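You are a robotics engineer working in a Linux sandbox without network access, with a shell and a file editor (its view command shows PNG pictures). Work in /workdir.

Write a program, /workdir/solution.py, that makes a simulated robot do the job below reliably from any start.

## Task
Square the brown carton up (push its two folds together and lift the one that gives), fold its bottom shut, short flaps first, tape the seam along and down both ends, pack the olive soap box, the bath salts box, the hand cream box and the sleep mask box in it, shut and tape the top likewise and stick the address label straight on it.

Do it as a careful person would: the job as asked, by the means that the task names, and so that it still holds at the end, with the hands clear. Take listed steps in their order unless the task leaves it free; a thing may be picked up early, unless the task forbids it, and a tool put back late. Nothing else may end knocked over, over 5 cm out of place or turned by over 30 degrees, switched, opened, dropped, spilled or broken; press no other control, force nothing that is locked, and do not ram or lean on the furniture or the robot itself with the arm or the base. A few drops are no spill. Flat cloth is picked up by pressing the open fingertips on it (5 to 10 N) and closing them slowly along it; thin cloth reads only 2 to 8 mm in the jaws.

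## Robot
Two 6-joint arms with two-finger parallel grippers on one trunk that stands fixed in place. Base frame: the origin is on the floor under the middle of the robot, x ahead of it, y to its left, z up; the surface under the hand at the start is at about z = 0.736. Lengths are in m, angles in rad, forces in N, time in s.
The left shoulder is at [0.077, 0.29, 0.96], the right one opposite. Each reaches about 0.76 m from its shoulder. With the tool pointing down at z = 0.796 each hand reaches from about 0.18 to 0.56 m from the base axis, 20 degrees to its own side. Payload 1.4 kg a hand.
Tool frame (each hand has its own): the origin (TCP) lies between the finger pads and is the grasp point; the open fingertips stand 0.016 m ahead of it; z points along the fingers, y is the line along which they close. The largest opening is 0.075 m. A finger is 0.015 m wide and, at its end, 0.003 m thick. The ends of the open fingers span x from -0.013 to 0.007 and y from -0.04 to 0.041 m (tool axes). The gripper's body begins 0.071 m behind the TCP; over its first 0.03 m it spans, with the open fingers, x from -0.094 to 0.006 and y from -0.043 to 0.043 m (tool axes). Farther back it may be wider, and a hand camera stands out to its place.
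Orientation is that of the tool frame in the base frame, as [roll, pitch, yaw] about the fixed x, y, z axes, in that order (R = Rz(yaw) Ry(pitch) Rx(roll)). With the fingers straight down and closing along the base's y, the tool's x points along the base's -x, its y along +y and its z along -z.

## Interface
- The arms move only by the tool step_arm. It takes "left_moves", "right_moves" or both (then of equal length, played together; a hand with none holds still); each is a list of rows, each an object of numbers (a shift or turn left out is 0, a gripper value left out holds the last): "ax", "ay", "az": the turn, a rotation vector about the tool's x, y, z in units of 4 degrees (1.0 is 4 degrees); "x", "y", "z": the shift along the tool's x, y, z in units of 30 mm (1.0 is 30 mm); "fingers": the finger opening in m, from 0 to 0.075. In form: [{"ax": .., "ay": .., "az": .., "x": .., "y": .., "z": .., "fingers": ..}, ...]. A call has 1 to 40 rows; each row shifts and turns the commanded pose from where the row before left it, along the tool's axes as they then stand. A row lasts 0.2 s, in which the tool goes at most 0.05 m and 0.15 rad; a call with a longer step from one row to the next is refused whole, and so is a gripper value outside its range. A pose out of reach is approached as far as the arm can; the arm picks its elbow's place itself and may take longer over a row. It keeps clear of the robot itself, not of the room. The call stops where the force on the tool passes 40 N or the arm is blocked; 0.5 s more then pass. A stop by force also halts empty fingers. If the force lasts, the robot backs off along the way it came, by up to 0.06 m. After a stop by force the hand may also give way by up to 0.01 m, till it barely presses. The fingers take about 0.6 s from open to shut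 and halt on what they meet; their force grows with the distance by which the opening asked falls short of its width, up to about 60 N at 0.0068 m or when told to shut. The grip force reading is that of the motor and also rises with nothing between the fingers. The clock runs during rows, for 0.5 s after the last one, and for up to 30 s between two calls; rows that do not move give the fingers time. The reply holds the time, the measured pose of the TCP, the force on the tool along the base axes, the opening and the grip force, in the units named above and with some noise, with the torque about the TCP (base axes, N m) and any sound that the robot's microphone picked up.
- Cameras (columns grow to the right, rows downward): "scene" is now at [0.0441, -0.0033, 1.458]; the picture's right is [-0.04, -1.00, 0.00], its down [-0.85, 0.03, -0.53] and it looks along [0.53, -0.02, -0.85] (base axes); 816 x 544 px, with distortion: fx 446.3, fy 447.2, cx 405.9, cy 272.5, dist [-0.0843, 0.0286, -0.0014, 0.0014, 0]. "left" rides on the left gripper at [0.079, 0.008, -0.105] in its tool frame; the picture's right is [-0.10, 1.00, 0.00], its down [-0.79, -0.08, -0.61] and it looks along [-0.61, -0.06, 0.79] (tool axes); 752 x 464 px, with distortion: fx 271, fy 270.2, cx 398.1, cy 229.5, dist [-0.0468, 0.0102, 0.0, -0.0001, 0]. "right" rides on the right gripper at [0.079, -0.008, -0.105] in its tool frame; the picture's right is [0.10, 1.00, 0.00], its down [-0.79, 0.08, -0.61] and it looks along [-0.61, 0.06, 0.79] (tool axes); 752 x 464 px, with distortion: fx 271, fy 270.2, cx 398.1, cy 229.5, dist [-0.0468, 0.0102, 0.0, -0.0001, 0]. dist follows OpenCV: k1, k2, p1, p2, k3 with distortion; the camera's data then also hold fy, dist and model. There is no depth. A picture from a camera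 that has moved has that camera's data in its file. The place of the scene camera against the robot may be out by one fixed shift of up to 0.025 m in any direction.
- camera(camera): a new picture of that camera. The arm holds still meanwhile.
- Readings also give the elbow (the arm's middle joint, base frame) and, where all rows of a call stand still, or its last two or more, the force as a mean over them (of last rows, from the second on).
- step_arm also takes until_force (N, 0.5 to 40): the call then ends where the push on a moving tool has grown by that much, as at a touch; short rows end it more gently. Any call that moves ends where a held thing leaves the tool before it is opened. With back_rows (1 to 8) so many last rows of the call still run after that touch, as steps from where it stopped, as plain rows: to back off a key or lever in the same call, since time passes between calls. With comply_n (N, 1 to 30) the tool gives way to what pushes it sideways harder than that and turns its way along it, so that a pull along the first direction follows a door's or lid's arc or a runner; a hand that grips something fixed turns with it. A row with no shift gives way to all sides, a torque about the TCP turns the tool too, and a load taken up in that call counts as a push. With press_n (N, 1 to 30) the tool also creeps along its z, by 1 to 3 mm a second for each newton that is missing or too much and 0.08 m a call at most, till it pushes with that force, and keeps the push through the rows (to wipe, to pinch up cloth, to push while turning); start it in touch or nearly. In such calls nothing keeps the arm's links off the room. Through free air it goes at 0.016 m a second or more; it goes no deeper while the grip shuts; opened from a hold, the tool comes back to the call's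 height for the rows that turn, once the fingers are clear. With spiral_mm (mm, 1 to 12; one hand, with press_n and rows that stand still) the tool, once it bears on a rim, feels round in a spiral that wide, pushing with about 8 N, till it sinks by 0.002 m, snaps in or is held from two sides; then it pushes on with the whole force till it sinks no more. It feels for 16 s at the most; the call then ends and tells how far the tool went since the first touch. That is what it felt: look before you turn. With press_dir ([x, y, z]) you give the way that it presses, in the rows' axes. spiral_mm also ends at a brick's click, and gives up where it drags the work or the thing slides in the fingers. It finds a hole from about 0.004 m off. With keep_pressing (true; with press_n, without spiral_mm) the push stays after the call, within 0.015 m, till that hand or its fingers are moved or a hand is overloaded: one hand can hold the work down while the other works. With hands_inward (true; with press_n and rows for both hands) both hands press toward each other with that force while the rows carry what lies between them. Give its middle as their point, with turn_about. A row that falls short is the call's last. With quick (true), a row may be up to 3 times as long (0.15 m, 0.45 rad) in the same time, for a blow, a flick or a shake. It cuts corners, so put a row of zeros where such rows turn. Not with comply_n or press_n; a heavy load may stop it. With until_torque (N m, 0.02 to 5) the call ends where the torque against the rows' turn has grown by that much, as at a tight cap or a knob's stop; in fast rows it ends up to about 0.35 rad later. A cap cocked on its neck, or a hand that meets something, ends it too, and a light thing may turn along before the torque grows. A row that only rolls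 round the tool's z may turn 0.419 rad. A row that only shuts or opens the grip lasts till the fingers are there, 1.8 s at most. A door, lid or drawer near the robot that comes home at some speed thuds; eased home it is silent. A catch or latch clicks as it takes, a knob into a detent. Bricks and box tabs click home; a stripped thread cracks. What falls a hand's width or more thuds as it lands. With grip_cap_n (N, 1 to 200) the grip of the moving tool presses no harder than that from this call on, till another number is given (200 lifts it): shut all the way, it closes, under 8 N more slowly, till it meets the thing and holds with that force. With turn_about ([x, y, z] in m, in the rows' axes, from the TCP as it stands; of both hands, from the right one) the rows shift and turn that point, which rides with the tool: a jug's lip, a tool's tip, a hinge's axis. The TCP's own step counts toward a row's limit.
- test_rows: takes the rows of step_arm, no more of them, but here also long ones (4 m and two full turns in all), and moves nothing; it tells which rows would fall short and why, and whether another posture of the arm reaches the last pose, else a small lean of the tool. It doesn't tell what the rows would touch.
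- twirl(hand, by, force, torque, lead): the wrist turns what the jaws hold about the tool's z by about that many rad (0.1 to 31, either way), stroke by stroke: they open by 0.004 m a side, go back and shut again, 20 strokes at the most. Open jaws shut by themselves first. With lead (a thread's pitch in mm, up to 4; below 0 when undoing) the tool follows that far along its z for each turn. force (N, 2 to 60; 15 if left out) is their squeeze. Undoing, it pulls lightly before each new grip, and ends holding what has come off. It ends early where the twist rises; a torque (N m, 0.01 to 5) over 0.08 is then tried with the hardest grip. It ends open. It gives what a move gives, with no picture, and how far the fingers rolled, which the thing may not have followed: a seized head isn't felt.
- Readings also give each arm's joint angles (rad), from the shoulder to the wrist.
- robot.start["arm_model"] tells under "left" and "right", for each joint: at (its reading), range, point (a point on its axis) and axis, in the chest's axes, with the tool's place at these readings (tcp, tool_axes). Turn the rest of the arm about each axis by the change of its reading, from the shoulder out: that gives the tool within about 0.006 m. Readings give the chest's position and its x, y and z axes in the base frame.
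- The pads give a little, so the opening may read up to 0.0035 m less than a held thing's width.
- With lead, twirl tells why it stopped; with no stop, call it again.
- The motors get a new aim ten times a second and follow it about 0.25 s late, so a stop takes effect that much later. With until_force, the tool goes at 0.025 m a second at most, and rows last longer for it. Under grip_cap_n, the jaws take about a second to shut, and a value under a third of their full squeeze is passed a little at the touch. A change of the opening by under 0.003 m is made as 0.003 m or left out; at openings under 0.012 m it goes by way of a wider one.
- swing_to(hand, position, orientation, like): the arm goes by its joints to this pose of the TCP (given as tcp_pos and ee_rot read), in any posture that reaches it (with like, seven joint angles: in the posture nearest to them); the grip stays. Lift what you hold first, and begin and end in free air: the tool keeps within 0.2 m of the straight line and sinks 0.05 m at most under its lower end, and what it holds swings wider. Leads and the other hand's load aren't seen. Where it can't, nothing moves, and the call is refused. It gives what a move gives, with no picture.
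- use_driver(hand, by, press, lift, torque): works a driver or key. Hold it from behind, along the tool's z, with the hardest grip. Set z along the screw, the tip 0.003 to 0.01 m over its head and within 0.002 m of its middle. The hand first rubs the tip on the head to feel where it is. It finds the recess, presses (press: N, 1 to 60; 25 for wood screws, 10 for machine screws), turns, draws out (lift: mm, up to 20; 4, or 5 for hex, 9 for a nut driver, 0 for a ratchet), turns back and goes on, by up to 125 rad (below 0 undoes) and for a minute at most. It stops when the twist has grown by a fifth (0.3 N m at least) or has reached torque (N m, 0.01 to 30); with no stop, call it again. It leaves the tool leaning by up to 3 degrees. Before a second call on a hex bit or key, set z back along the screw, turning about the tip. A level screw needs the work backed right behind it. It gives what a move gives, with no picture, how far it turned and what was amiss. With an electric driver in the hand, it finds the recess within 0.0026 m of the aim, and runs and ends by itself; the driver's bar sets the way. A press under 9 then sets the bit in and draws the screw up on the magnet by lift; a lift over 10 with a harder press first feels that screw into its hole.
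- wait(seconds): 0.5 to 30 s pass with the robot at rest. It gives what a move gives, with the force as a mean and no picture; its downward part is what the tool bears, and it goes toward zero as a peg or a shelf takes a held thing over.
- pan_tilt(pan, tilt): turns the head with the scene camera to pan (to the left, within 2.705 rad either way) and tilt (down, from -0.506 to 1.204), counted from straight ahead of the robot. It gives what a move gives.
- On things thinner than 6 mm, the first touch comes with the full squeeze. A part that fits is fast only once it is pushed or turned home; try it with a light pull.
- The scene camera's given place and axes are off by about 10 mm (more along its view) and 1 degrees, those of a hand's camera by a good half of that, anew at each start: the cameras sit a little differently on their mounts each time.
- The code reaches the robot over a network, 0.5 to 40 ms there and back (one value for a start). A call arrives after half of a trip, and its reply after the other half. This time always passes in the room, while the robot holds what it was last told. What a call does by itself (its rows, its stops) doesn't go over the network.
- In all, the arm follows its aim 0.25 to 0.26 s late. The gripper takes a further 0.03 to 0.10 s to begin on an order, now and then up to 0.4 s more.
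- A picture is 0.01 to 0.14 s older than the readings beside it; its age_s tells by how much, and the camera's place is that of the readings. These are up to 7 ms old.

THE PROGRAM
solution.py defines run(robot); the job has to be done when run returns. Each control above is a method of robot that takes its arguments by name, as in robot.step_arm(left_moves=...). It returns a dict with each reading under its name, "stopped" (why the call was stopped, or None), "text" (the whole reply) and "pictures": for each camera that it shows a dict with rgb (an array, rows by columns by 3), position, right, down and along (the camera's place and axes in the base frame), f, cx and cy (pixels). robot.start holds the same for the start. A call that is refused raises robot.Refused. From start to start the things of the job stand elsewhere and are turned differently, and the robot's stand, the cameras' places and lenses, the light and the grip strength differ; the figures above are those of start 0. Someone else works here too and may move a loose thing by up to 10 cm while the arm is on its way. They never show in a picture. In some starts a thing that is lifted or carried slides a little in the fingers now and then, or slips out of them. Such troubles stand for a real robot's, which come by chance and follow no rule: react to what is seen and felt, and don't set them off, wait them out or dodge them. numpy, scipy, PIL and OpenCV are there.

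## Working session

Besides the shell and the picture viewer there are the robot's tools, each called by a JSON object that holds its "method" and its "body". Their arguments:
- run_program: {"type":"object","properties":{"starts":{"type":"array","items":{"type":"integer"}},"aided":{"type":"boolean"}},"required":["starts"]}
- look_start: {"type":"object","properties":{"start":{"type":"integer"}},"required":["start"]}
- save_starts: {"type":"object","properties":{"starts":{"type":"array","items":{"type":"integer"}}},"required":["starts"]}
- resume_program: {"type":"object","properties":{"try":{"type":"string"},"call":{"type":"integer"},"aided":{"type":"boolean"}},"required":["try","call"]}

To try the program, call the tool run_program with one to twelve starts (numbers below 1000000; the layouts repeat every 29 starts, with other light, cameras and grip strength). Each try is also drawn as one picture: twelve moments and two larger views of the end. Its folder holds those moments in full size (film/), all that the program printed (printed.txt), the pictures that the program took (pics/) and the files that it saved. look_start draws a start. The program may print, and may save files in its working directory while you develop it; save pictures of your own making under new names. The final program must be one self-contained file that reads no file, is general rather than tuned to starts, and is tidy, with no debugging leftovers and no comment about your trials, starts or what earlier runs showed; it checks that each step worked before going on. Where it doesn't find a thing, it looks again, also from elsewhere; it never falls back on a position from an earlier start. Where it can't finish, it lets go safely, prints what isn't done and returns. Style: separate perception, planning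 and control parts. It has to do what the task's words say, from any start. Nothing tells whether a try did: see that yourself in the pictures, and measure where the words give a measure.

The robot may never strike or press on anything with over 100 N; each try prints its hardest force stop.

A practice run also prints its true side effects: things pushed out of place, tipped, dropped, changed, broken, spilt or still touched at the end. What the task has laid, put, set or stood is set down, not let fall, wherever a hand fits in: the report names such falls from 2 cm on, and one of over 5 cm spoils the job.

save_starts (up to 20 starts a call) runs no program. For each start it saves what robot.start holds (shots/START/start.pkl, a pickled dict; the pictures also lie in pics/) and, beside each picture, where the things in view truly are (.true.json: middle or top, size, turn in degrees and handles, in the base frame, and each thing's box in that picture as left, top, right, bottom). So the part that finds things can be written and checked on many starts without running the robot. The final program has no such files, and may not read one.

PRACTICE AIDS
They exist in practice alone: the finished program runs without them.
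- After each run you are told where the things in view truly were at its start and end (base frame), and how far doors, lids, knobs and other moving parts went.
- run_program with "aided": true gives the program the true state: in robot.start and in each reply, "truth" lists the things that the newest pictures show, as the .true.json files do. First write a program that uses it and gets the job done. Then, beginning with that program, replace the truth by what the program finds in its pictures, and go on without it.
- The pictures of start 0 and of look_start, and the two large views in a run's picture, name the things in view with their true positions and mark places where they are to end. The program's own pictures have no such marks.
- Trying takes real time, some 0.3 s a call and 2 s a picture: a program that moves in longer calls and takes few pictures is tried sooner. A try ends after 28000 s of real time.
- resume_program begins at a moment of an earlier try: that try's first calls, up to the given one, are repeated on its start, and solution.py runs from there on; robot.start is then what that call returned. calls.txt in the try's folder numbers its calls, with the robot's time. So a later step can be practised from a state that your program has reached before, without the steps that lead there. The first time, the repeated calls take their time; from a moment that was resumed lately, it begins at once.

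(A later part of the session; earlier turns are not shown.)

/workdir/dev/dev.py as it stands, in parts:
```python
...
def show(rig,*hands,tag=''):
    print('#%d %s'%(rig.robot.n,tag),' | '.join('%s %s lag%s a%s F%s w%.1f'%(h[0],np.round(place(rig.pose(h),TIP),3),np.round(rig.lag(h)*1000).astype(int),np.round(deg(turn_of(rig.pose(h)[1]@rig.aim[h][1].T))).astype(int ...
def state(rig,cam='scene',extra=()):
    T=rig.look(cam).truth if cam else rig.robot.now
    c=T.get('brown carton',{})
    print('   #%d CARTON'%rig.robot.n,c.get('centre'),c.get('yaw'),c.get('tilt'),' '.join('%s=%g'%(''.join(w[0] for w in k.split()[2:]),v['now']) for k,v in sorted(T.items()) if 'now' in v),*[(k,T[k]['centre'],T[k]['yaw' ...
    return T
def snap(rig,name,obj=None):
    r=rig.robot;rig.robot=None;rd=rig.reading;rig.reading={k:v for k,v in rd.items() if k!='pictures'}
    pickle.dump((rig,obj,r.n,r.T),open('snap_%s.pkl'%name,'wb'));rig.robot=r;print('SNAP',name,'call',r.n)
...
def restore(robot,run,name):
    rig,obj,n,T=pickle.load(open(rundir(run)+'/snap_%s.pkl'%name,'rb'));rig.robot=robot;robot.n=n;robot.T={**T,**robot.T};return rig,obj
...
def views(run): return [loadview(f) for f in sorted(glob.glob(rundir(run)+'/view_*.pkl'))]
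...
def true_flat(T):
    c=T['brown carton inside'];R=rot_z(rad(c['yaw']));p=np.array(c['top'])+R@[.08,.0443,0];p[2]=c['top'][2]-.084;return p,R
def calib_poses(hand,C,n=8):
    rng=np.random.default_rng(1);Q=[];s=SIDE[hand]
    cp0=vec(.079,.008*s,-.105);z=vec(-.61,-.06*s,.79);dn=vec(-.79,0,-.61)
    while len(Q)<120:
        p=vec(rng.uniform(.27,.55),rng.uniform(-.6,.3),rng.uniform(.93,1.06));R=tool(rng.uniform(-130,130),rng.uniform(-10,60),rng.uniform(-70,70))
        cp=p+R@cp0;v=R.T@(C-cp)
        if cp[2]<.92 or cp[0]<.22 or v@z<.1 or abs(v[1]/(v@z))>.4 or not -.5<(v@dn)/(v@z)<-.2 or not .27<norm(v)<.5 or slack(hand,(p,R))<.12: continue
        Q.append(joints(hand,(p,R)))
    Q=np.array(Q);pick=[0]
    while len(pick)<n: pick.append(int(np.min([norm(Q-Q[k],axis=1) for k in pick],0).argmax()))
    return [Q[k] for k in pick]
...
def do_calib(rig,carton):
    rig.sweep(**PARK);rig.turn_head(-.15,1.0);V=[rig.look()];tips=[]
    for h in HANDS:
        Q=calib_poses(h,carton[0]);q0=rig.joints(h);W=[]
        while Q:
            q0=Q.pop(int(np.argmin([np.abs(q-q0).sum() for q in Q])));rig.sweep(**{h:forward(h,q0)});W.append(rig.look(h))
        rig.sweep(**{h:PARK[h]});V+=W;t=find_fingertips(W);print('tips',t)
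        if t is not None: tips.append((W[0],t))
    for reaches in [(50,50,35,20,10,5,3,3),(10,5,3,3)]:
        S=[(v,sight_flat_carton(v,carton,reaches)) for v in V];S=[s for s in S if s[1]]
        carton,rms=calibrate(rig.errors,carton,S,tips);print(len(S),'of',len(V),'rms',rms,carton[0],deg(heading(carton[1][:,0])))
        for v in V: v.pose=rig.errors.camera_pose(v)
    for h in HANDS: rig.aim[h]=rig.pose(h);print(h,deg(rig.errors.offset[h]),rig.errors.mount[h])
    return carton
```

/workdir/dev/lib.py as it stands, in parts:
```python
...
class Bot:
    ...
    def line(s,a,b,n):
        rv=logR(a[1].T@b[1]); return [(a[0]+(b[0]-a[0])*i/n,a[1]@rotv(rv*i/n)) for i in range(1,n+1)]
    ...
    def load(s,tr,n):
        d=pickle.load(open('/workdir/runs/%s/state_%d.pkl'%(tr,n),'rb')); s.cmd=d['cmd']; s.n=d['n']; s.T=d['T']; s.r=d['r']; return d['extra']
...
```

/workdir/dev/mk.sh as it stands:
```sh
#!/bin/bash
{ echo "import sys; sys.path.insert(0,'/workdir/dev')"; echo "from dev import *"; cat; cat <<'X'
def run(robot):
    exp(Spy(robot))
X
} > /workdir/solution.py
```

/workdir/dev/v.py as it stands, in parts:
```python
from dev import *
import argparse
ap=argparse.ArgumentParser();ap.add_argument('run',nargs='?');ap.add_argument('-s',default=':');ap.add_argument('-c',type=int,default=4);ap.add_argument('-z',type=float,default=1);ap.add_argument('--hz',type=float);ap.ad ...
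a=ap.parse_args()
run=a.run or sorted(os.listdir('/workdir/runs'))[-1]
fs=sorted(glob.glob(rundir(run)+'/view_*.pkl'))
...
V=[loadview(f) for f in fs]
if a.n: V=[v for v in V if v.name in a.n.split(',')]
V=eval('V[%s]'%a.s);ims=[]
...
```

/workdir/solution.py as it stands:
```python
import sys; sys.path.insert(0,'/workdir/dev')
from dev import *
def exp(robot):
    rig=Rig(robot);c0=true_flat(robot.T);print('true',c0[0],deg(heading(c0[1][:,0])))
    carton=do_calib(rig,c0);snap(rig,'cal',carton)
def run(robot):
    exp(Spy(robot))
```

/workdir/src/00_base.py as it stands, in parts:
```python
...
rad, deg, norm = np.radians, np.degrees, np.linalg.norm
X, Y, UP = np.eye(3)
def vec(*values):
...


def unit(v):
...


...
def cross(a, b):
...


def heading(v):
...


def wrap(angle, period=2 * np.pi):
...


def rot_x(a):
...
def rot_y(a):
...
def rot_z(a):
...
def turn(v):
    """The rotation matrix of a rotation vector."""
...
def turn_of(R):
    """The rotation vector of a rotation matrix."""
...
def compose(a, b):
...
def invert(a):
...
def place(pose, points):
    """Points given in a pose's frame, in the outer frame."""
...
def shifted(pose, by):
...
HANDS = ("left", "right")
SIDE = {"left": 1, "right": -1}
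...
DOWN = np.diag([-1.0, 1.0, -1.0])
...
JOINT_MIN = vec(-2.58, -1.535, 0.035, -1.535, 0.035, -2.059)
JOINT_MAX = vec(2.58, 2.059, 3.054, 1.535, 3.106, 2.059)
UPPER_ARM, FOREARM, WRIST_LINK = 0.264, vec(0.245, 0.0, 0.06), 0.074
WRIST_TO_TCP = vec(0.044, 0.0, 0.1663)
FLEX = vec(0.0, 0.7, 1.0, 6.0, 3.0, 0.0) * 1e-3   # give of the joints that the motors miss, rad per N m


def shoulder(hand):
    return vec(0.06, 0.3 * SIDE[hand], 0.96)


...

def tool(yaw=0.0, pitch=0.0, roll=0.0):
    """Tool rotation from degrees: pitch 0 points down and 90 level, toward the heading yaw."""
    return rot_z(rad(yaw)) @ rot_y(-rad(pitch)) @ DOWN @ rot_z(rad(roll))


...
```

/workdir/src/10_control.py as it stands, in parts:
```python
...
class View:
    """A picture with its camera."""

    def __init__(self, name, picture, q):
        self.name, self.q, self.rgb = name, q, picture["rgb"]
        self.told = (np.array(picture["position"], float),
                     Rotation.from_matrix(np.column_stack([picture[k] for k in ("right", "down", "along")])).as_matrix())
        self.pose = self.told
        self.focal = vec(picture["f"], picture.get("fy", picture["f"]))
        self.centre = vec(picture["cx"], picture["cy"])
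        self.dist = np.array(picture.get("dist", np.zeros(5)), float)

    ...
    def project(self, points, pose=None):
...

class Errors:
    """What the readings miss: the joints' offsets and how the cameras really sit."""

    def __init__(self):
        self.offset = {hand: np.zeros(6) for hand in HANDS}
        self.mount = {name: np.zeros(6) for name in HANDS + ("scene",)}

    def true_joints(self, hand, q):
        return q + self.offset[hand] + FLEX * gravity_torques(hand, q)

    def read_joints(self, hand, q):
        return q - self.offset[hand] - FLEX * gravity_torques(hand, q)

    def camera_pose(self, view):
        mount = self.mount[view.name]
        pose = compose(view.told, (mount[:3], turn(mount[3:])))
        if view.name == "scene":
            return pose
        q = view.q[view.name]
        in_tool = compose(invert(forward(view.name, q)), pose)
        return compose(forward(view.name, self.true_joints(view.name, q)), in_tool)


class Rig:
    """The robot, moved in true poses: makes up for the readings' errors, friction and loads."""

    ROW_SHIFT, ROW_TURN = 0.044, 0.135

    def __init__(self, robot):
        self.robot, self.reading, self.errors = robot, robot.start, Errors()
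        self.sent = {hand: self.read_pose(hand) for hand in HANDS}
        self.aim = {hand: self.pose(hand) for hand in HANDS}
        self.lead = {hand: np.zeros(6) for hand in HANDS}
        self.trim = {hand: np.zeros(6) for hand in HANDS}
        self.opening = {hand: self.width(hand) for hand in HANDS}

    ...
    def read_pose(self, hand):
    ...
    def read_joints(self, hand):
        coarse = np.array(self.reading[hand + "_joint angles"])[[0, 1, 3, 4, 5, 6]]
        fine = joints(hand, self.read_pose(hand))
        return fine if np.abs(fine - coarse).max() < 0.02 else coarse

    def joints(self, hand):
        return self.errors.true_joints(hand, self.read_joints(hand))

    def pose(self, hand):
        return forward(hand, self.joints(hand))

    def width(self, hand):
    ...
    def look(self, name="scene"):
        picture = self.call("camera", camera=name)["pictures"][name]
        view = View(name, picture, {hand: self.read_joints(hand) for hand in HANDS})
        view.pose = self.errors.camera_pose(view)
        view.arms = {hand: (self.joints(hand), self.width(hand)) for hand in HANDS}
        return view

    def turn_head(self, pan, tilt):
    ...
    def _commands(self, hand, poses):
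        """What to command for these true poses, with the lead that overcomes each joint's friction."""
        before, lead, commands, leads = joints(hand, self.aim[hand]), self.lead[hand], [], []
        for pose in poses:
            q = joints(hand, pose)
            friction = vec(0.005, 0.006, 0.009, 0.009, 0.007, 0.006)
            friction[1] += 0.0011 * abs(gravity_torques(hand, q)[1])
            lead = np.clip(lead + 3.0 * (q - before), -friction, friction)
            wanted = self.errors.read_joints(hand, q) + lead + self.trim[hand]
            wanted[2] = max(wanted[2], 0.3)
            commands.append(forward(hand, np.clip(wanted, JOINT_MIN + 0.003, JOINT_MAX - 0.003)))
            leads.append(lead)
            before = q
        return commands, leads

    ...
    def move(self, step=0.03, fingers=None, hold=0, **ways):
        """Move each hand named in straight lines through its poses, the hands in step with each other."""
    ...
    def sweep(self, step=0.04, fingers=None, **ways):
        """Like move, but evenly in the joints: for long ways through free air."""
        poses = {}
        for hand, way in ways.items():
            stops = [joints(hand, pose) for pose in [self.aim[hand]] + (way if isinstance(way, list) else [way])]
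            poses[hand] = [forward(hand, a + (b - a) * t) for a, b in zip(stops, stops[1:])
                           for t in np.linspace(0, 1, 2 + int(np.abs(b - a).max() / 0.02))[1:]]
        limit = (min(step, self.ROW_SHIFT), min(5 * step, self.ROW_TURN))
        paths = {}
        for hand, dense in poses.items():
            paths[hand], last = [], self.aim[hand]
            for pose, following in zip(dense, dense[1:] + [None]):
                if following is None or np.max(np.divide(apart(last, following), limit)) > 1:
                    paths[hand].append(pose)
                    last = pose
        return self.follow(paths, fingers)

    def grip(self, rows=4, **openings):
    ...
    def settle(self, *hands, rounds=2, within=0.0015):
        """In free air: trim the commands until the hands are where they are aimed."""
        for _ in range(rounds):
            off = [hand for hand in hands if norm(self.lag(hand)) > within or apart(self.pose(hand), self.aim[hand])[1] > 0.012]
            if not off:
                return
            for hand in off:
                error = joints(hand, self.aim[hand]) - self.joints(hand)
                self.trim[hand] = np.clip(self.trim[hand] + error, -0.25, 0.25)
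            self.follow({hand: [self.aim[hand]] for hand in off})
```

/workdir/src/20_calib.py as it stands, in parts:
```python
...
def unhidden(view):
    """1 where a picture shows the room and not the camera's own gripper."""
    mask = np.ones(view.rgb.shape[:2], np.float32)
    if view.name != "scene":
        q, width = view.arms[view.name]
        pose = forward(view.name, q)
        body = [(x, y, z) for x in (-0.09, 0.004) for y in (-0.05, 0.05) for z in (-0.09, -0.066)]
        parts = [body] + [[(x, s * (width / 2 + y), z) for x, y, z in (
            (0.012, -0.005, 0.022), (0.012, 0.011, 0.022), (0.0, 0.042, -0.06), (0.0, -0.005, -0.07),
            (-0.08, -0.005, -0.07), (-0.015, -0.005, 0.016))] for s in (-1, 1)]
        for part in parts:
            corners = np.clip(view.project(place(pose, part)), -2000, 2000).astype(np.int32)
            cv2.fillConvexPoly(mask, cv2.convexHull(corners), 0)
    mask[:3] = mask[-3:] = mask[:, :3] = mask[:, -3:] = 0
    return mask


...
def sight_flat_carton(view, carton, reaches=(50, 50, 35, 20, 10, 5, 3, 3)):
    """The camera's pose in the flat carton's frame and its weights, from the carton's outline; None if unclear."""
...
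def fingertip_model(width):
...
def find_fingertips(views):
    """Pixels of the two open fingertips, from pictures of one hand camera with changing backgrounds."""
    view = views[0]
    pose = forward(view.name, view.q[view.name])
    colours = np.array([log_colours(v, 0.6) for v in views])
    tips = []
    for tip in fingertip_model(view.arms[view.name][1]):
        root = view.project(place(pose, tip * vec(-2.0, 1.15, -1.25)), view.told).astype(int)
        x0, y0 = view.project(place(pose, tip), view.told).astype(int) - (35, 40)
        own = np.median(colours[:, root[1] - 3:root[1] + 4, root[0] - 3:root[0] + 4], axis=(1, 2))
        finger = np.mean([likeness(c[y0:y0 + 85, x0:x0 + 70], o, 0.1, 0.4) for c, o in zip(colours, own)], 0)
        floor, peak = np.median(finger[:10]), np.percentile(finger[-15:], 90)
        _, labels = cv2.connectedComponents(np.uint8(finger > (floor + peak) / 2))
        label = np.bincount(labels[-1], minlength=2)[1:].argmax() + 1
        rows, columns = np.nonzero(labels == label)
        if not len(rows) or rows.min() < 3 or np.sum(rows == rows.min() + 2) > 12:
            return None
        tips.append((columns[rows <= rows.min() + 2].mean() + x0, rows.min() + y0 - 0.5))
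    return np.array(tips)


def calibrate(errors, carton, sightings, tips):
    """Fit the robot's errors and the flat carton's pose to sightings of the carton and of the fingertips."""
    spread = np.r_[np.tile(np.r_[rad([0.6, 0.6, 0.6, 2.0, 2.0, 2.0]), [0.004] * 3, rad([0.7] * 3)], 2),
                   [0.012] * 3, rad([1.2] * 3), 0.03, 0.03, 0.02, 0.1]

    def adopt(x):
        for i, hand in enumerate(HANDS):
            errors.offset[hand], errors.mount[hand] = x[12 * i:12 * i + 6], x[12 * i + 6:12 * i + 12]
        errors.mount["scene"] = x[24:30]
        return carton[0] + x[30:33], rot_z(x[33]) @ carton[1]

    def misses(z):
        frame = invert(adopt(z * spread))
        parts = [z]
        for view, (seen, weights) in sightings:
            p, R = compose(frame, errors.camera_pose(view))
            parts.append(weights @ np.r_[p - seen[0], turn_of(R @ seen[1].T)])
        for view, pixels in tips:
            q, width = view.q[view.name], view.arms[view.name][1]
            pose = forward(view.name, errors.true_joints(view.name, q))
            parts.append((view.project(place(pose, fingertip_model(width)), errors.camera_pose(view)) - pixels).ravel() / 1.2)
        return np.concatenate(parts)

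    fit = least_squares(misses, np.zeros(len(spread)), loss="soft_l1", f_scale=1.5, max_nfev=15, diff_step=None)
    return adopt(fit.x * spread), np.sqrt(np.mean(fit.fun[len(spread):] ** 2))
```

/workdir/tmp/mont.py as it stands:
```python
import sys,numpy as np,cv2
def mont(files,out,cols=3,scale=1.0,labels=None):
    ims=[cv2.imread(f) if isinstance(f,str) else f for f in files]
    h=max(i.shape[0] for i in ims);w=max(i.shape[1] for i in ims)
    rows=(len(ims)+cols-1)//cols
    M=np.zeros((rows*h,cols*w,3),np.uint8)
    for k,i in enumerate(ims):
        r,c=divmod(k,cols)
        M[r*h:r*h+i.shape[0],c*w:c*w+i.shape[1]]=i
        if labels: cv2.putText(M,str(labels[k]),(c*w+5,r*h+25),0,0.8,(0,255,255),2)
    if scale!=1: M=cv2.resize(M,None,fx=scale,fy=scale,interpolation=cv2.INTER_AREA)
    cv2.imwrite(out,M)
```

```bash
cd /workdir && python3 - <<'E'
import re
s=open('src/00_base.py').read()
a=s.index('def shoulder(hand):');b=s.index('def tool(')
new='''class Arm:
    """The links of one arm, with its shoulder shifted from the nominal place."""

    def __init__(self, hand, shift=(0.0, 0.0, 0.0)):
        self.side = SIDE[hand]
        self.shoulder = vec(0.06, 0.3 * self.side, 0.96) + shift

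    def chain(self, q):
        """Tool pose, and a point and the axis of each joint."""
        s = self.side
        R1 = rot_z(-s * q[0])
        p2 = self.shoulder + 0.02 * R1[:, 0]
        p3 = p2 + R1 @ vec(np.sin(q[1]), 0, np.cos(q[1])) * UPPER_ARM
        p4 = p3 + R1 @ rot_y(q[1] + q[2] - np.pi / 2) @ FOREARM
        R4 = R1 @ rot_y(q[1] + q[2] + q[3] - np.pi)
        p5 = p4 - WRIST_LINK * R4[:, 2]
        R5 = R4 @ rot_x(s * (q[4] - np.pi / 2))
        R = R5 @ rot_z(s * q[5]) @ DOWN
        points = np.array([self.shoulder, p2, p3, p4, p5, p5])
        axes = np.array([-s * UP, R1[:, 1], R1[:, 1], R1[:, 1], s * R4[:, 0], s * R5[:, 2]])
        return (p5 + R @ WRIST_TO_TCP, R), points, axes

    def forward(self, q):
        return self.chain(q)[0]

    def inverse(self, pose):
        """Joint angles for a tool pose, and by how far the arm is too short (it is stretched then)."""
        s = self.side
        w = pose[0] - pose[1] @ WRIST_TO_TCP - self.shoulder
        yaw = heading(w)
        R = rot_z(-yaw) @ pose[1]
        pitch = np.arctan2(R[0, 2], R[2, 2])
        r = np.hypot(w[0], w[1]) - 0.02 - WRIST_LINK * np.sin(pitch)
        z = w[2] - WRIST_LINK * np.cos(pitch)
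        fore, d = norm(FOREARM), max(np.hypot(r, z), 1e-6)
        c = (d * d + UPPER_ARM ** 2 - fore ** 2) / (2 * d * UPPER_ARM)
        q2 = np.arctan2(r, z) - np.arccos(min(max(c, -1), 1))
        q3 = np.arctan2(r - UPPER_ARM * np.sin(q2), z - UPPER_ARM * np.cos(q2)) + np.arctan2(FOREARM[2], FOREARM[0]) - q2
        M = rot_y(pitch - np.pi).T @ R @ DOWN
        q = vec(-s * yaw, q2, q3 % (2 * np.pi), wrap(pitch - q2 - q3),
                np.pi / 2 + s * np.arctan2(-M[1, 2], M[2, 2]), s * np.arctan2(-M[0, 1], M[0, 0]))
        return q, d - UPPER_ARM - fore

    def joints(self, pose):
        return self.inverse(pose)[0]

    def gravity_torques(self, q):
        (_, R), points, axes = self.chain(q)
        p2, p3, p4, p5 = points[1:5]
        centres = np.array([p2, (p2 + p3) / 2, (p3 + p4) / 2, 0.3 * p4 + 0.7 * p5, p5 + 0.03 * R[:, 2], p5 + 0.085 * R[:, 2]])
        weights = 9.81 * vec(0.0, 1.24, 0.85, 0.46, 0.35, 0.51)
        arms = np.cumsum((weights[:, None] * centres)[::-1], 0)[::-1] - np.cumsum(weights[::-1])[::-1, None] * points
        return arms[:, 0] * axes[:, 1] - arms[:, 1] * axes[:, 0]


NOMINAL = {hand: Arm(hand) for hand in HANDS}


class TrueArm(Arm):
    """An arm as it really is: its joints are off from their readings and give under its weight."""

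    def __init__(self, hand, shift=(0.0, 0.0, 0.0), offset=(0.0,) * 6):
        super().__init__(hand, shift)
        self.offset = np.array(offset)

    def from_reading(self, q):
        return q + self.offset + FLEX * self.gravity_torques(q)

    def to_reading(self, q):
        return q - self.offset - FLEX * self.gravity_torques(q)

    def slack(self, pose):
        """How far inside the arm's reach a pose is, in rad of the tightest joint; below 0 is outside."""
        q, short = self.inverse(pose)
        q = q - self.offset
        return min((q - JOINT_MIN).min(), (JOINT_MAX - q).min(), -12.0 * (short + 0.002))


'''
s=s[:a]+new+s[b:]
s=s.replace('FLEX = vec(0.0, 0.7, 1.0, 6.0, 3.0, 0.0)','FLEX = vec(0.0, 1.2, 1.2, 9.0, 7.0, 0.0)')
open('src/00_base.py','w').write(s)

s=open('src/10_control.py').read()
a=s.index('class Errors:');b=s.index('class Rig:')
s=s[:a]+s[b:]
s=s.replace('''        self.robot, self.reading, self.errors = robot, robot.start, Errors()
''','''        self.robot, self.reading = robot, robot.start
        self.arm = {hand: TrueArm(hand) for hand in HANDS}
        self.mount = {name: np.zeros(6) for name in HANDS + ("scene",)}
        self.home = {hand: self.read_joints(hand) for hand in HANDS}
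''')
s=s.replace('fine = joints(hand, self.read_pose(hand))','fine = NOMINAL[hand].joints(self.read_pose(hand))')
s=s.replace('return self.errors.true_joints(hand, self.read_joints(hand))','return self.arm[hand].from_reading(self.read_joints(hand))')
s=s.replace('return forward(hand, self.joints(hand))','return self.arm[hand].forward(self.joints(hand))')
s=s.replace('''        view = View(name, picture, {hand: self.read_joints(hand) for hand in HANDS})
        view.pose = self.errors.camera_pose(view)
        view.arms = {hand: (self.joints(hand), self.width(hand)) for hand in HANDS}
        return view
''','''        view = View(name, picture, {hand: self.read_joints(hand) for hand in HANDS}, {hand: self.width(hand) for hand in HANDS})
        self.correct(view)
        return view

    def correct(self, view):
        """Give a view the true poses of its camera and of the hands."""
        view.hands = {hand: self.arm[hand].forward(self.arm[hand].from_reading(view.q[hand]))
                      for hand in (HANDS if view.name == "scene" else [view.name])}
        mount = self.mount[view.name]
        view.pose = compose(view.told, (mount[:3], turn(mount[3:])))
        if view.name != "scene":
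            view.pose = compose(view.hands[view.name], compose(invert(NOMINAL[view.name].forward(view.q[view.name])), view.pose))
''')
s=s.replace('''    def __init__(self, name, picture, q):
        self.name, self.q, self.rgb = name, q, picture["rgb"]''','''    def __init__(self, name, picture, q, widths):
        self.name, self.q, self.widths, self.rgb = name, q, widths, picture["rgb"]''')
s=s.replace('''        self.pose = self.told
''','''        self.pose, self.hands = self.told, {}
''')
s=s.replace('''        before, lead, commands, leads = joints(hand, self.aim[hand]), self.lead[hand], [], []
        for pose in poses:
            q = joints(hand, pose)''','''        arm = self.arm[hand]
        before, lead, commands, leads = arm.joints(self.aim[hand]), self.lead[hand], [], []
        for pose in poses:
            q = arm.joints(pose)''')
s=s.replace('abs(gravity_torques(hand, q)[1])','abs(arm.gravity_torques(q)[1])')
s=s.replace('self.errors.read_joints(hand, q) + lead','arm.to_reading(q) + lead')
s=s.replace('commands.append(forward(hand, np.clip(','commands.append(NOMINAL[hand].forward(np.clip(')
s=s.replace('''            stops = [joints(hand, pose) for pose''','''            arm = self.arm[hand]
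            stops = [arm.joints(pose) for pose''')
s=s.replace('poses[hand] = [forward(hand, a + (b - a) * t)','poses[hand] = [arm.forward(a + (b - a) * t)')
s=s.replace('error = joints(hand, self.aim[hand]) - self.joints(hand)','error = self.arm[hand].joints(self.aim[hand]) - self.joints(hand)')
open('src/10_control.py','w').write(s)

s=open('src/20_calib.py').read()
s=s.replace('''        q, width = view.arms[view.name]
        pose = forward(view.name, q)
''','''        pose, width = view.hands[view.name], view.widths[view.name]
''')
s=s.replace('pose = forward(view.name, view.q[view.name])\n    colours','pose = NOMINAL[view.name].forward(view.q[view.name])\n    colours')
s=s.replace('fingertip_model(view.arms[view.name][1])','fingertip_model(view.widths[view.name])')
a=s.index('def calibrate(')
s=s[:a]+'''def calibrate(rig, carton, sightings, tips):
    """Fit the robot's errors and the flat carton's pose to sightings of the carton and of the fingertips."""
    per_arm = np.r_[rad([0.4, 0.4, 0.4, 2.5, 2.0, 2.5]), 0.003, 0.005, 0.002, 0.005, 0.005, 0.007, rad([0.5] * 3)]
    spread = np.r_[per_arm, per_arm, [0.012] * 3, rad([1.2] * 3), 0.03, 0.03, 0.02, 0.1]

    def adopt(x):
        for hand, errors in zip(HANDS, (x[:15], x[15:30])):
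            arm, home = TrueArm(hand, offset=errors[:6]), rig.home[hand]
            at_home = NOMINAL[hand].forward(home)[0] - arm.forward(arm.from_reading(home))[0]
            rig.arm[hand], rig.mount[hand] = TrueArm(hand, at_home + errors[6:9], errors[:6]), errors[9:]
        rig.mount["scene"] = x[30:36]
        return carton[0] + x[36:39], rot_z(x[39]) @ carton[1]

    def misses(z):
        frame = invert(adopt(z * spread))
        parts = [z]
        for view, (seen, weights) in sightings:
            rig.correct(view)
            p, R = compose(frame, view.pose)
            parts.append(weights @ np.r_[p - seen[0], turn_of(R @ seen[1].T)])
        for view, pixels in tips:
            rig.correct(view)
            parts.append((view.project(place(view.hands[view.name], fingertip_model(view.widths[view.name]))) - pixels).ravel() / 1.2)
        return np.concatenate(parts)

    fit = least_squares(misses, np.zeros(len(spread)), loss="soft_l1", f_scale=1.5, max_nfev=15)
    return adopt(fit.x * spread), np.sqrt(np.mean(fit.fun[len(spread):] ** 2))
'''
open('src/20_calib.py','w').write(s)

s=open('dev/dev.py').read()
s=s.replace('slack(hand,(p,R))','TrueArm(hand).slack((p,R))').replace('Q.append(joints(hand,(p,R)))','Q.append(NOMINAL[hand].joints((p,R)))').replace('forward(h,q0)','NOMINAL[h].forward(q0)')
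s=s.replace('calibrate(rig.errors,','calibrate(rig,').replace('v.pose=rig.errors.camera_pose(v)','rig.correct(v)').replace('print(h,deg(rig.errors.offset[h]),rig.errors.mount[h])','print(h,np.round(deg(rig.arm[h].offset),1),np.round((rig.arm[h].shoulder-NOMINAL[h].shoulder)*1000),np.round(rig.mount[h]*1000))')
open('dev/dev.py','w').write(s)
E
cat > tmp/c5.py <<'E'
import sys; sys.path.insert(0,'/workdir/dev')
from dev import *
import time
class R: pass
r=R();r.start=pickle.load(open('/workdir/shots/14/start.pkl','rb'))
rig=Rig(r);V=views('009');carton=true_flat(V[0].truth)
for v in V: v.widths={h:v.arms[h][1] for h in HANDS};rig.correct(v)
tips=[]
for h in HANDS:
    W=[v for v in V if v.name==h];tips.append((W[0],find_fingertips(W)))
for reaches in [(50,50,35,20,10,5,3,3),(10,5,3,3)]:
    t=time.time();S=[(v,sight_flat_carton(v,carton,reaches)) for v in V];S=[s for s in S if s[1]]
    carton,rms=calibrate(rig,carton,S,tips);print(len(S),'of',len(V),'rms',rms,carton[0],deg(heading(carton[1][:,0])),time.time()-t)
    for v in V: rig.correct(v)
for h in HANDS: print(h,np.round(deg(rig.arm[h].offset),1),np.round((rig.arm[h].shoulder-NOMINAL[h].shoulder)*1000),np.round(rig.mount[h]*1000))
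E
python3 tmp/c5.py
```

```text
17 of 17 rms 1.3528976719959585 [ 0.4106 -0.2172  0.7405] -92.33573182448032 2.4906797409057617
17 of 17 rms 1.3584830219098838 [ 0.4106 -0.2172  0.7405] -92.33124975985046 2.3076066970825195
left [-0.7 -0.3 -0.4  4.  -0.9  0.7] [14. -3. -4.] [ 0. -4.  3. -4.  7.  3.]
right [-0.3 -0.2 -0.2  3.4 -0.8 -2. ] [13. -2. -1.] [  9.   0. -12.  -9.  -8.  -9.]
```

```bash
cd /workdir && cat > tmp/lay.py <<'E'
import sys; sys.path.insert(0,'/workdir/dev')
from dev import *
import json
def layout(s):
    T={}
    for c in ('scene','left','right'):
        for t in json.load(open('/workdir/shots/%d/pics/000_%s.true.json'%(s,c)))['things']: T[t['name']]=t
    return T
if __name__=='__main__':
    ims=[];K=260
    px=lambda p:np.int32(np.round(np.column_stack([(0.45-np.atleast_2d(p)[:,1])*K,(0.9-np.atleast_2d(p)[:,0])*K])))
    for s in range(29):
        T=layout(s);im=np.full((int(.75*K),int(1.2*K),3),255,np.uint8)
        for g in np.arange(-.7,.9,.1):
            cv2.line(im,tuple(px(vec(0,g))[0]),tuple(px(vec(1,g))[0]),(225,225,225) if abs(g)>.01 else (150,150,150));cv2.line(im,tuple(px(vec(g,-1))[0]),tuple(px(vec(g,1))[0]),(225,225,225) if abs(g-.4)>.01 else (150,150,150))
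        def rect(c,sz,yaw,col,t=1):
            P=place((vec(c[0],c[1],0),rot_z(rad(yaw))),[(a*sz[0]/2,b*sz[1]/2,0) for a,b in((1,1),(1,-1),(-1,-1),(-1,1))]);cv2.polylines(im,[px(P)],True,col,t)
        C=true_flat(T);rect(C[0],(.38,.263),deg(heading(C[1][:,0])),(0,100,200),2)
        for n,t in T.items():
            if 'carton' in n and 'leaflet' not in n or 'size' not in t or 'centre' not in t: continue
            rect(t['centre'],t['size'],t['yaw'],(0,0,255) if 'gun' in n else (0,160,0) if 'box' in n else (255,0,0) if 'label' in n else (0,0,0))
        ims.append(im)
    mont(ims,'/workdir/tmp/m0.png',5,1,list(range(29)))
    names={}
    for s in range(29):
        for n in layout(s): names[n]=names.get(n,0)+1
    print(names)
E
python3 tmp/lay.py
```

```text
{'brown carton': 26, 'olive soap box': 29, 'brown carton inside': 29, 'bath salts box': 29, 'hand cream box': 29, 'sleep mask box': 29, 'address label': 29, 'brown carton left bottom flap': 29, 'brown carton front bottom flap': 29, 'brown carton left wall': 29, 'brown carton back bottom flap': 29, 'brown carton back wall': 29, 'brown carton left top flap': 28, 'brown carton front top flap': 26, 'brown carton back top flap': 20, 'twine spool': 29, 'brown carton right bottom flap': 4, 'label feeder': 5, 'toilet roll': 3}
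```

View /workdir/tmp/m0.png

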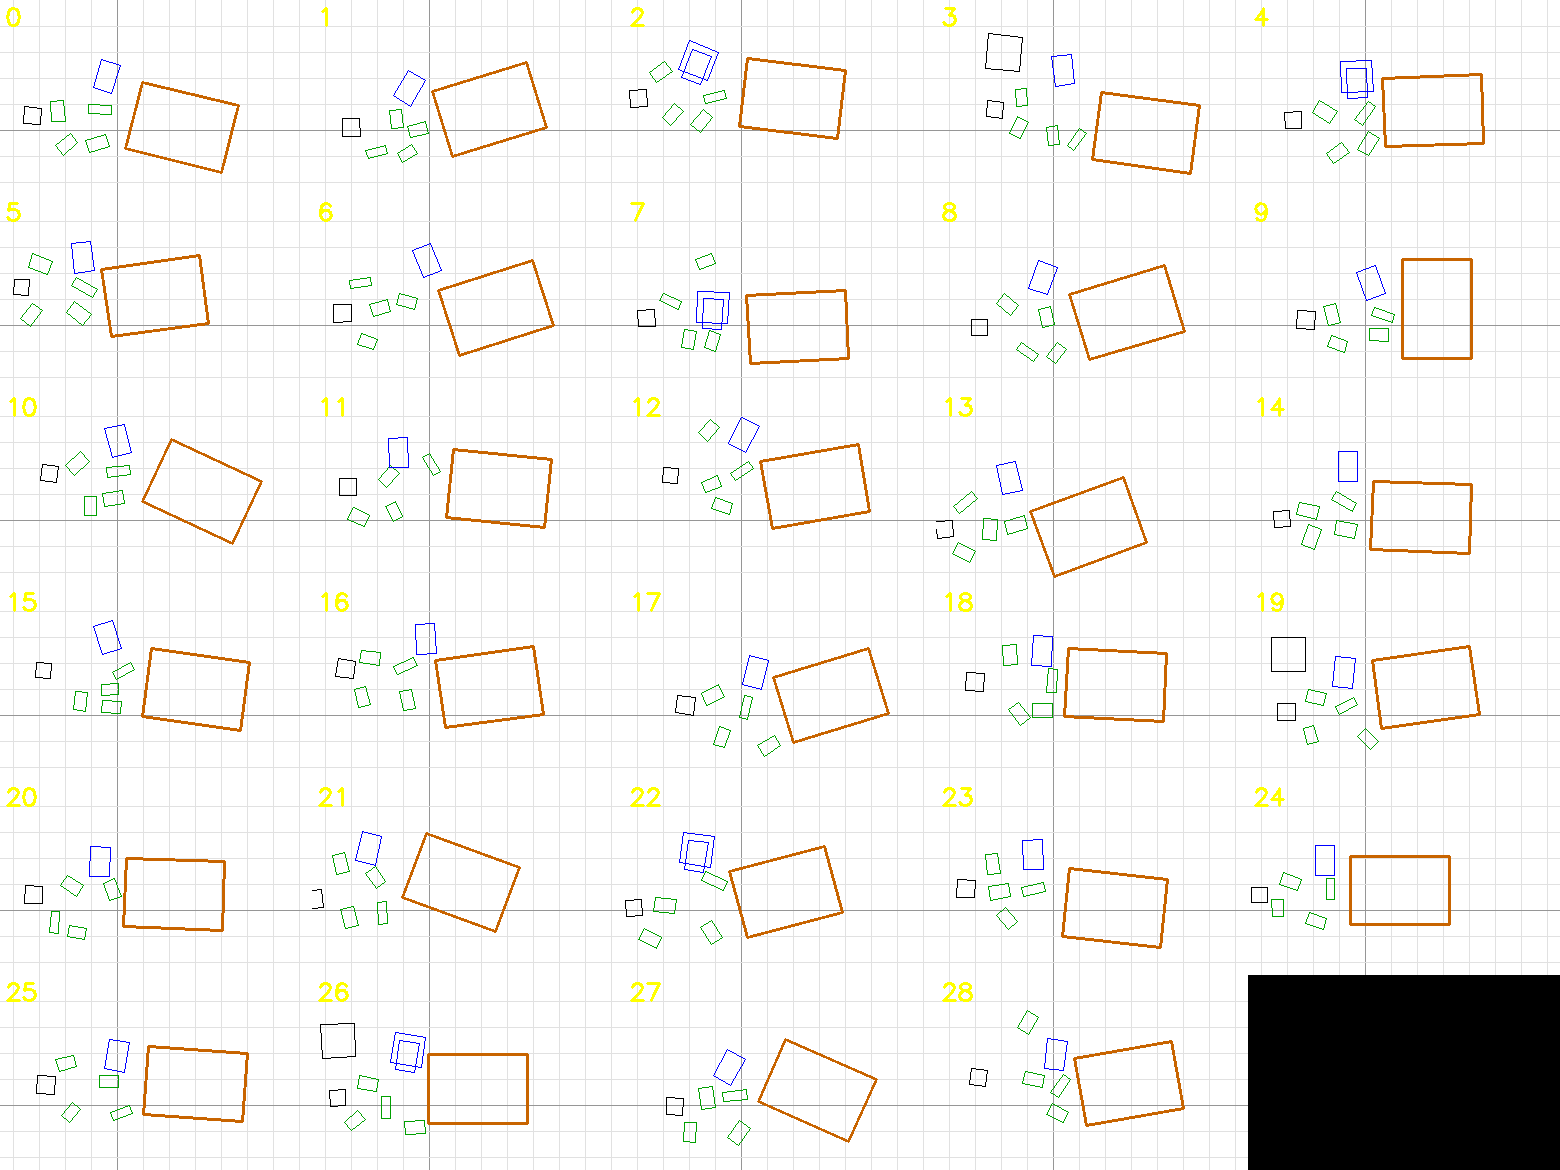

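```bash
cd /workdir && dev/mk.sh <<'E'
def exp(robot):
    rig=Rig(robot);c0=true_flat(robot.T);print('true',c0[0],deg(heading(c0[1][:,0])))
    carton=do_calib(rig,c0)
    rig.sweep(right=(vec(.15,-.62,1.15),tool(-80,30)))
    rig.turn_head(-.6,.95);v=rig.look();print(v.truth.get('red tape gun'),list(v.truth))
    rig.sweep(**PARK);rig.turn_head(-.15,1.0)
    snap(rig,'cal',carton)
    g=robot.T['red tape gun'];G=(vec(*g['centre']),rot_z(rad(g['yaw'])))
    for p,R in [((-.02,0,.16),tool(g['yaw'],0)),((.08,0,.12),tool(g['yaw'],10)),((.08,.1,.07),tool(g['yaw']-50,20)),((.08,-.13,.07),tool(g['yaw']+50,20))]:
        P=(place(G,p),R);print(rig.arm['right'].slack(P))
        rig.move(right=P);rig.look('right')
E
```

```text
(no output)
```

{"method": "run_program", "body": {"starts": [14], "aided": true}}

```text
start 14: the program ran to its end; ended at 78 s after 50 calls; force stops 0; side effects: tape gun is still touched; picture: runs/010_start14/film.png
truly, at the start (base frame, m): brown carton middle [0.415, -0.135, 0.743], turned -92.0 degrees; olive soap box middle [0.365, 0.076, 0.757], turned 79.0 degrees; brown carton inside top [0.371, -0.133, 0.824], turned -92.0 degrees; bath salts box middle [0.437, 0.221, 0.763], turned 77.0 degrees; hand cream box middle [0.474, 0.082, 0.757], turned 60.0 degrees; sleep mask box middle [0.337, 0.208, 0.755], turned 159.0 degrees; address label middle [0.608, 0.067, 0.816], turned -90.0 degrees; brown carton left bottom flap middle [0.329, -0.101, 0.749], turned to 0.0 degrees (shut 90.0, open 0.0); brown carton front bottom flap middle [0.324, -0.131, 0.743], turned to 0.0 degrees (shut 90.0, open 0.0); brown carton left wall middle [0.416, -0.104, 0.749], turned to 2.0 degrees (shut 90.0, open 0.0); brown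 carton back bottom flap middle [0.318, -0.291, 0.752], turned to 0.0 degrees (shut 90.0, open 0.0); brown carton back wall middle [0.409, -0.294, 0.752], turned to 178.0 degrees (shut 90.0, open 0.0); brown carton left top flap middle [0.504, -0.108, 0.749], turned to 0.0 degrees (shut 90.0, open 0.0); twine spool middle [0.407, 0.32, 0.786], turned -87.0 degrees; brown carton front top flap middle [0.507, -0.138, 0.743], turned to 0.0 degrees (shut 90.0, open 0.0); brown carton back top flap middle [0.5, -0.298, 0.752], turned to 0.0 degrees (shut 90.0, open 0.0)
truly, at the end (base frame, m): brown carton middle [0.415, -0.135, 0.743], turned -92.0 degrees; olive soap box middle [0.365, 0.076, 0.757], turned 79.0 degrees; brown carton inside top [0.371, -0.133, 0.824], turned -92.0 degrees; bath salts box middle [0.437, 0.221, 0.763], turned 77.0 degrees; hand cream box middle [0.474, 0.082, 0.757], turned 60.0 degrees; sleep mask box middle [0.337, 0.208, 0.755], turned 159.0 degrees; address label middle [0.608, 0.067, 0.816], turned -90.0 degrees; red tape gun middle [0.476, -0.524, 0.77], turned 11.0 degrees; note pad middle [0.462, -0.748, 0.747], turned -95.0 degrees; brown carton right top flap middle [0.495, -0.328, 0.746], turned to -0.0 degrees (shut 90.0, open 0.0); toilet roll middle [0.692, -0.744, 0.792], turned -57.0 degrees; brown carton right wall middle [0.408, -0.325, 0.746], turned to 2.0 degrees (shut 90.0, open 0.0); brown carton back top flap middle [0.5, -0.298, 0.752], turned to 0.0 degrees (shut 90.0, open 0.0); brown carton back wall middle [0.409, -0.294, 0.752], turned to 178.0 degrees (shut 90.0, open 0.0); brown carton right bottom flap middle [0.321, -0.321, 0.746], turned to -0.0 degrees (shut 90.0, open 0.0); twine spool middle [0.407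, 0.32, 0.786], turned -87.0 degrees
truly, parts that move: brown carton left bottom flap turns from 90 (shut) to 0 (open) degrees: 0 at the start, 0 to 0 on the way, 0 at the end; brown carton front bottom flap turns from 90 (shut) to 0 (open) degrees: 0 at the start, 0 to 0 on the way, 0 at the end; brown carton left wall turns from 90 (shut) to 0 (open) degrees: 2 at the start, 2 to 2 on the way, 2 at the end; brown carton back bottom flap turns from 90 (shut) to 0 (open) degrees: 0 at the start, 0 to 0 on the way, 0 at the end; brown carton back wall turns from 90 (shut) to 0 (open) degrees: 178 at the start, 178 to 178 on the way, 178 at the end; brown carton left top flap turns from 90 (shut) to 0 (open) degrees: 0 at the start, 0 to 0 on the way, 0 at the end; brown carton front top flap turns from 90 (shut) to 0 (open) degrees: 0 at the start, 0 to 0 on the way, 0 at the end; brown carton back top flap turns from 90 (shut) to 0 (open) degrees: 0 at the start, 0 to 0 on the way, 0 at the end
true [ 0.4125 -0.2145  0.74  ] -92.0
tips [[318.6923 216.5   ]
 [473.2143 204.5   ]]
tips [[313.3077 193.5   ]
 [454.2    206.5   ]]
17 of 17 rms 1.2611702308239756 [ 0.4108 -0.2163  0.7404] -92.31677573978213
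17 of 17 rms 1.2599627773280144 [ 0.4109 -0.2172  0.7405] -92.27312129664216
left [-0.7 -0.2 -0.6  4.3 -0.9  0.7] [15. -3. -5.] [ 0. -4.  3. -5.  8.  4.]
right [-0.3 -0.2 -0.4  3.7 -0.8 -2. ] [13. -2. -2.] [  9.   0. -11.  -8.  -7.  -9.]
None ['brown carton', 'olive soap box', 'brown carton inside', 'bath salts box', 'hand cream box', 'sleep mask box', 'address label', 'twine spool']
SNAP cal call 42
0.07437327618875123
-0.22966010364972056
0.8474928462728227
-0.9626096901588912
```

```bash
cd /workdir && python3 dev/v.py 010 -k 39-50 -c 2 --crop 0,0,816,544 --hz 1.05 -z .95
```

```text
(no output)
```

View /workdir/tmp/m0.png

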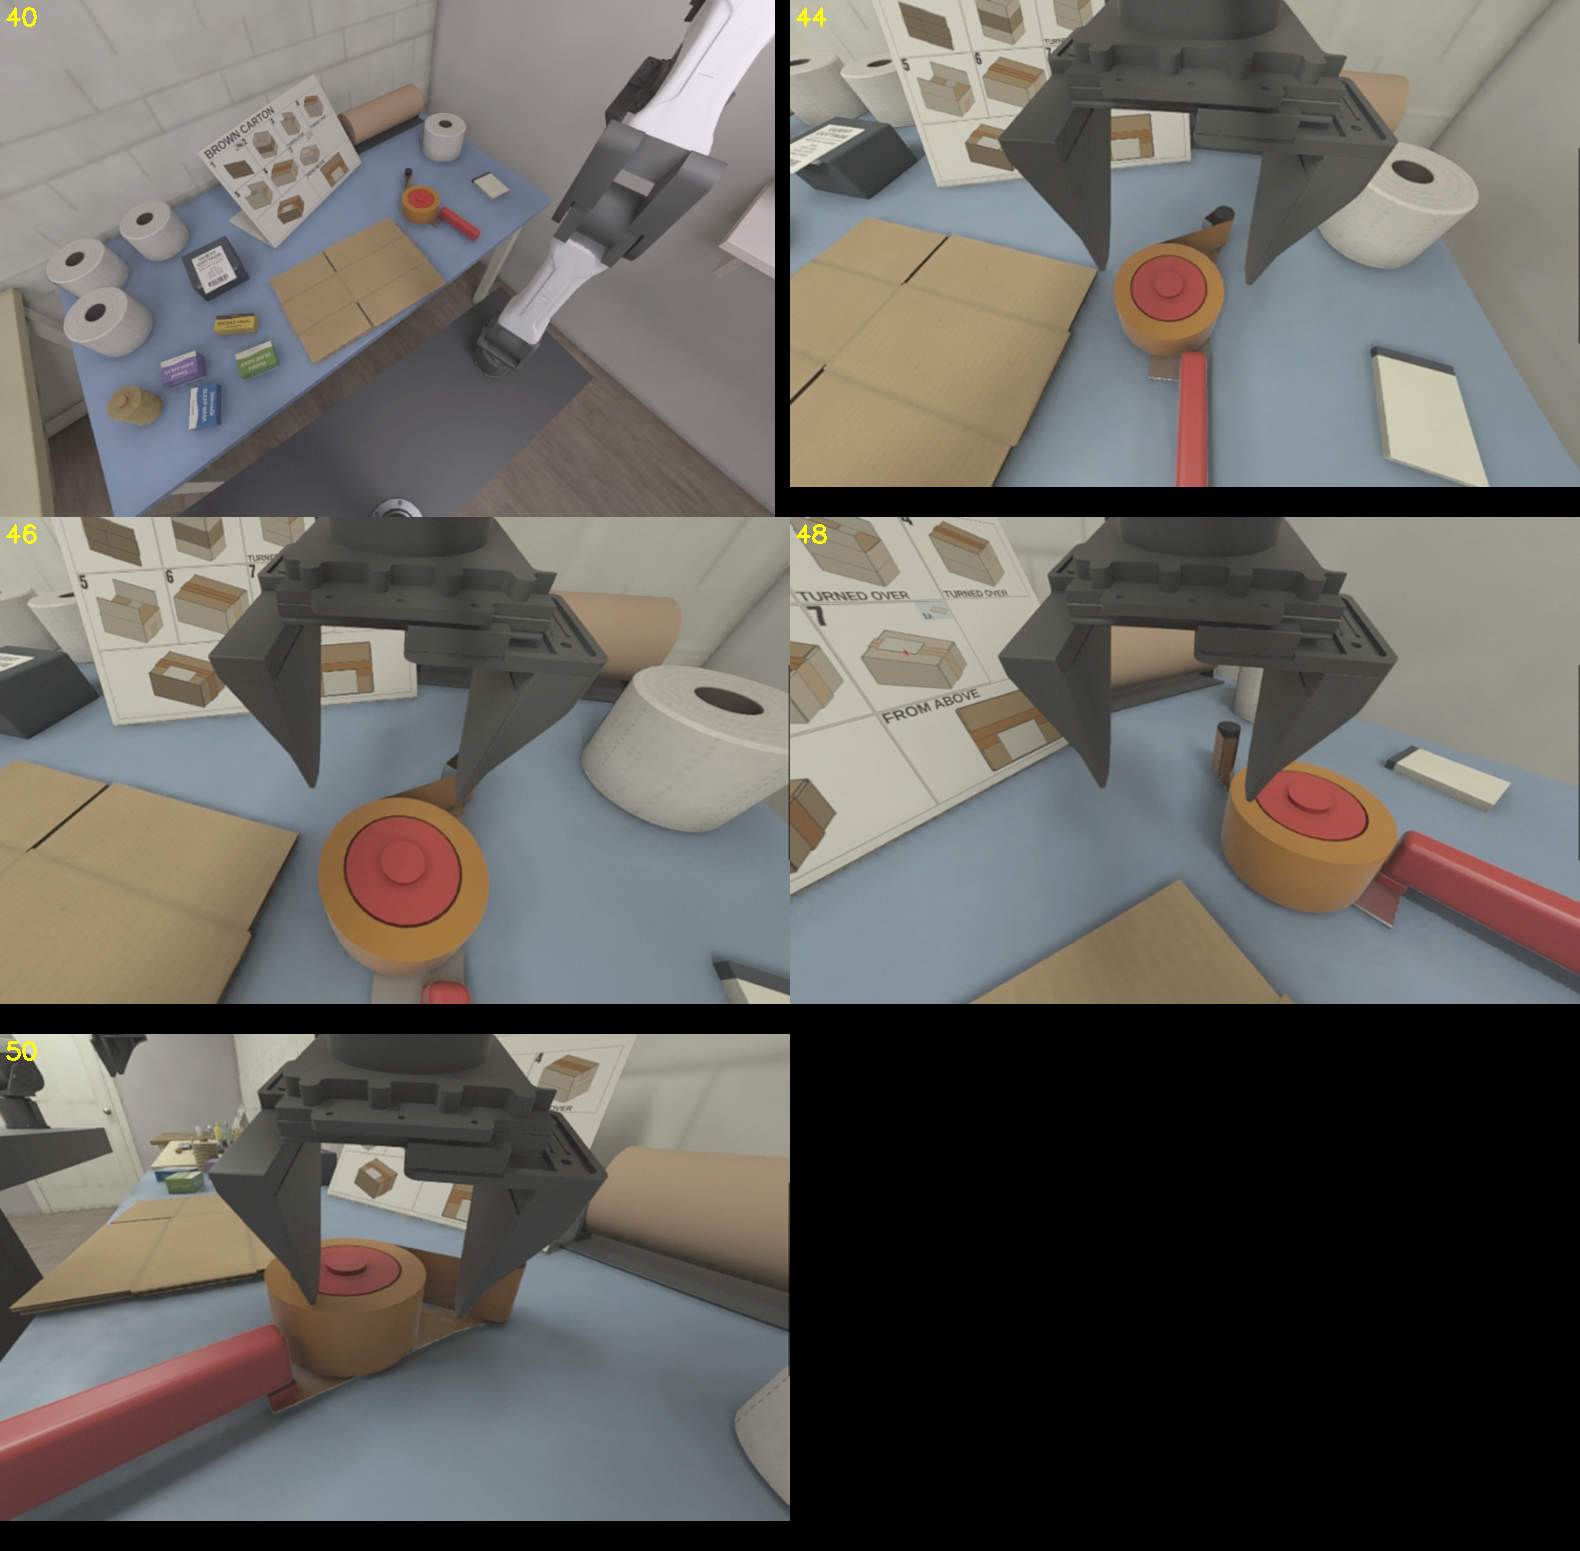

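```bash
cd /workdir && cat >> dev/dev.py <<'E'
def tpose(t):
    return vec(*t['centre']),rot_z(rad(t['yaw']))
def chk(rig,**kw):
    for h,P in kw.items():
        for p in (P if isinstance(P,list) else [P]):
            s=rig.arm[h].slack(p)
            if s<0: print('!! slack',h,round(s,2),np.round(p[0],3),np.round(deg(rig.arm[h].joints(p))))
def go(rig,step=.03,fingers=None,hold=0,**kw):
    chk(rig,**kw);return rig.move(step=step,fingers=fingers,hold=hold,**kw)
def sw(rig,**kw):
    chk(rig,**kw);return rig.sweep(**kw)
def look_pose(rig,hand,target,eye,free=.3):
    "tool pose that puts the hand camera at eye and target in the free upper half of the picture; best slack over rolls"
    s=SIDE[hand];cp=vec(.079,.008*s,-.105);z=unit(vec(-.61,-.06*s,.79)-free*vec(-.79,0,-.61));d=unit(np.subtract(target,eye))
    ax=cross(z,d);R0=turn(unit(ax)*np.arctan2(norm(ax),z@d))
    P=[(np.array(eye)-turn(d*a)@R0@cp,turn(d*a)@R0) for a in rad(np.arange(0,360,10))]
    return max(P,key=lambda p:min(rig.arm[hand].slack(p),.3)-.1*p[1][2,0])
E
dev/mk.sh <<'E'
def exp(robot):
    rig,carton=restore(robot,'010','cal')
    g=robot.T['red tape gun'] if 'red tape gun' in robot.T else dict(centre=[.476,-.524,.77],yaw=11);print(g)
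    G=tpose(g);R=tool(g['yaw'],0)
    P=(place(G,(-.055,-.017,-.003)),R)
    go(rig,right=shifted(P,UP*.07));rig.settle('right');rig.look('right')
    go(rig,right=P,step=.015);rig.settle('right');show(rig,'right');rig.look('right')
    rig.grip(right=0.0);show(rig,'right');print(rig.reading['right_grip_force']);rig.look('right')
    snap(rig,'gripped',(carton,G))
    go(rig,right=shifted(P,UP*.03),step=.005);show(rig,'right');state(rig,'right',['red tape gun'])
    go(rig,right=shifted(P,UP*.15),step=.01);show(rig,'right');state(rig,'right',['red tape gun']);rig.settle('right');show(rig,'right');print(deg(rig.trim['right']))
    state(rig,'scene',['red tape gun'])
E
```

```text
(no output)
```

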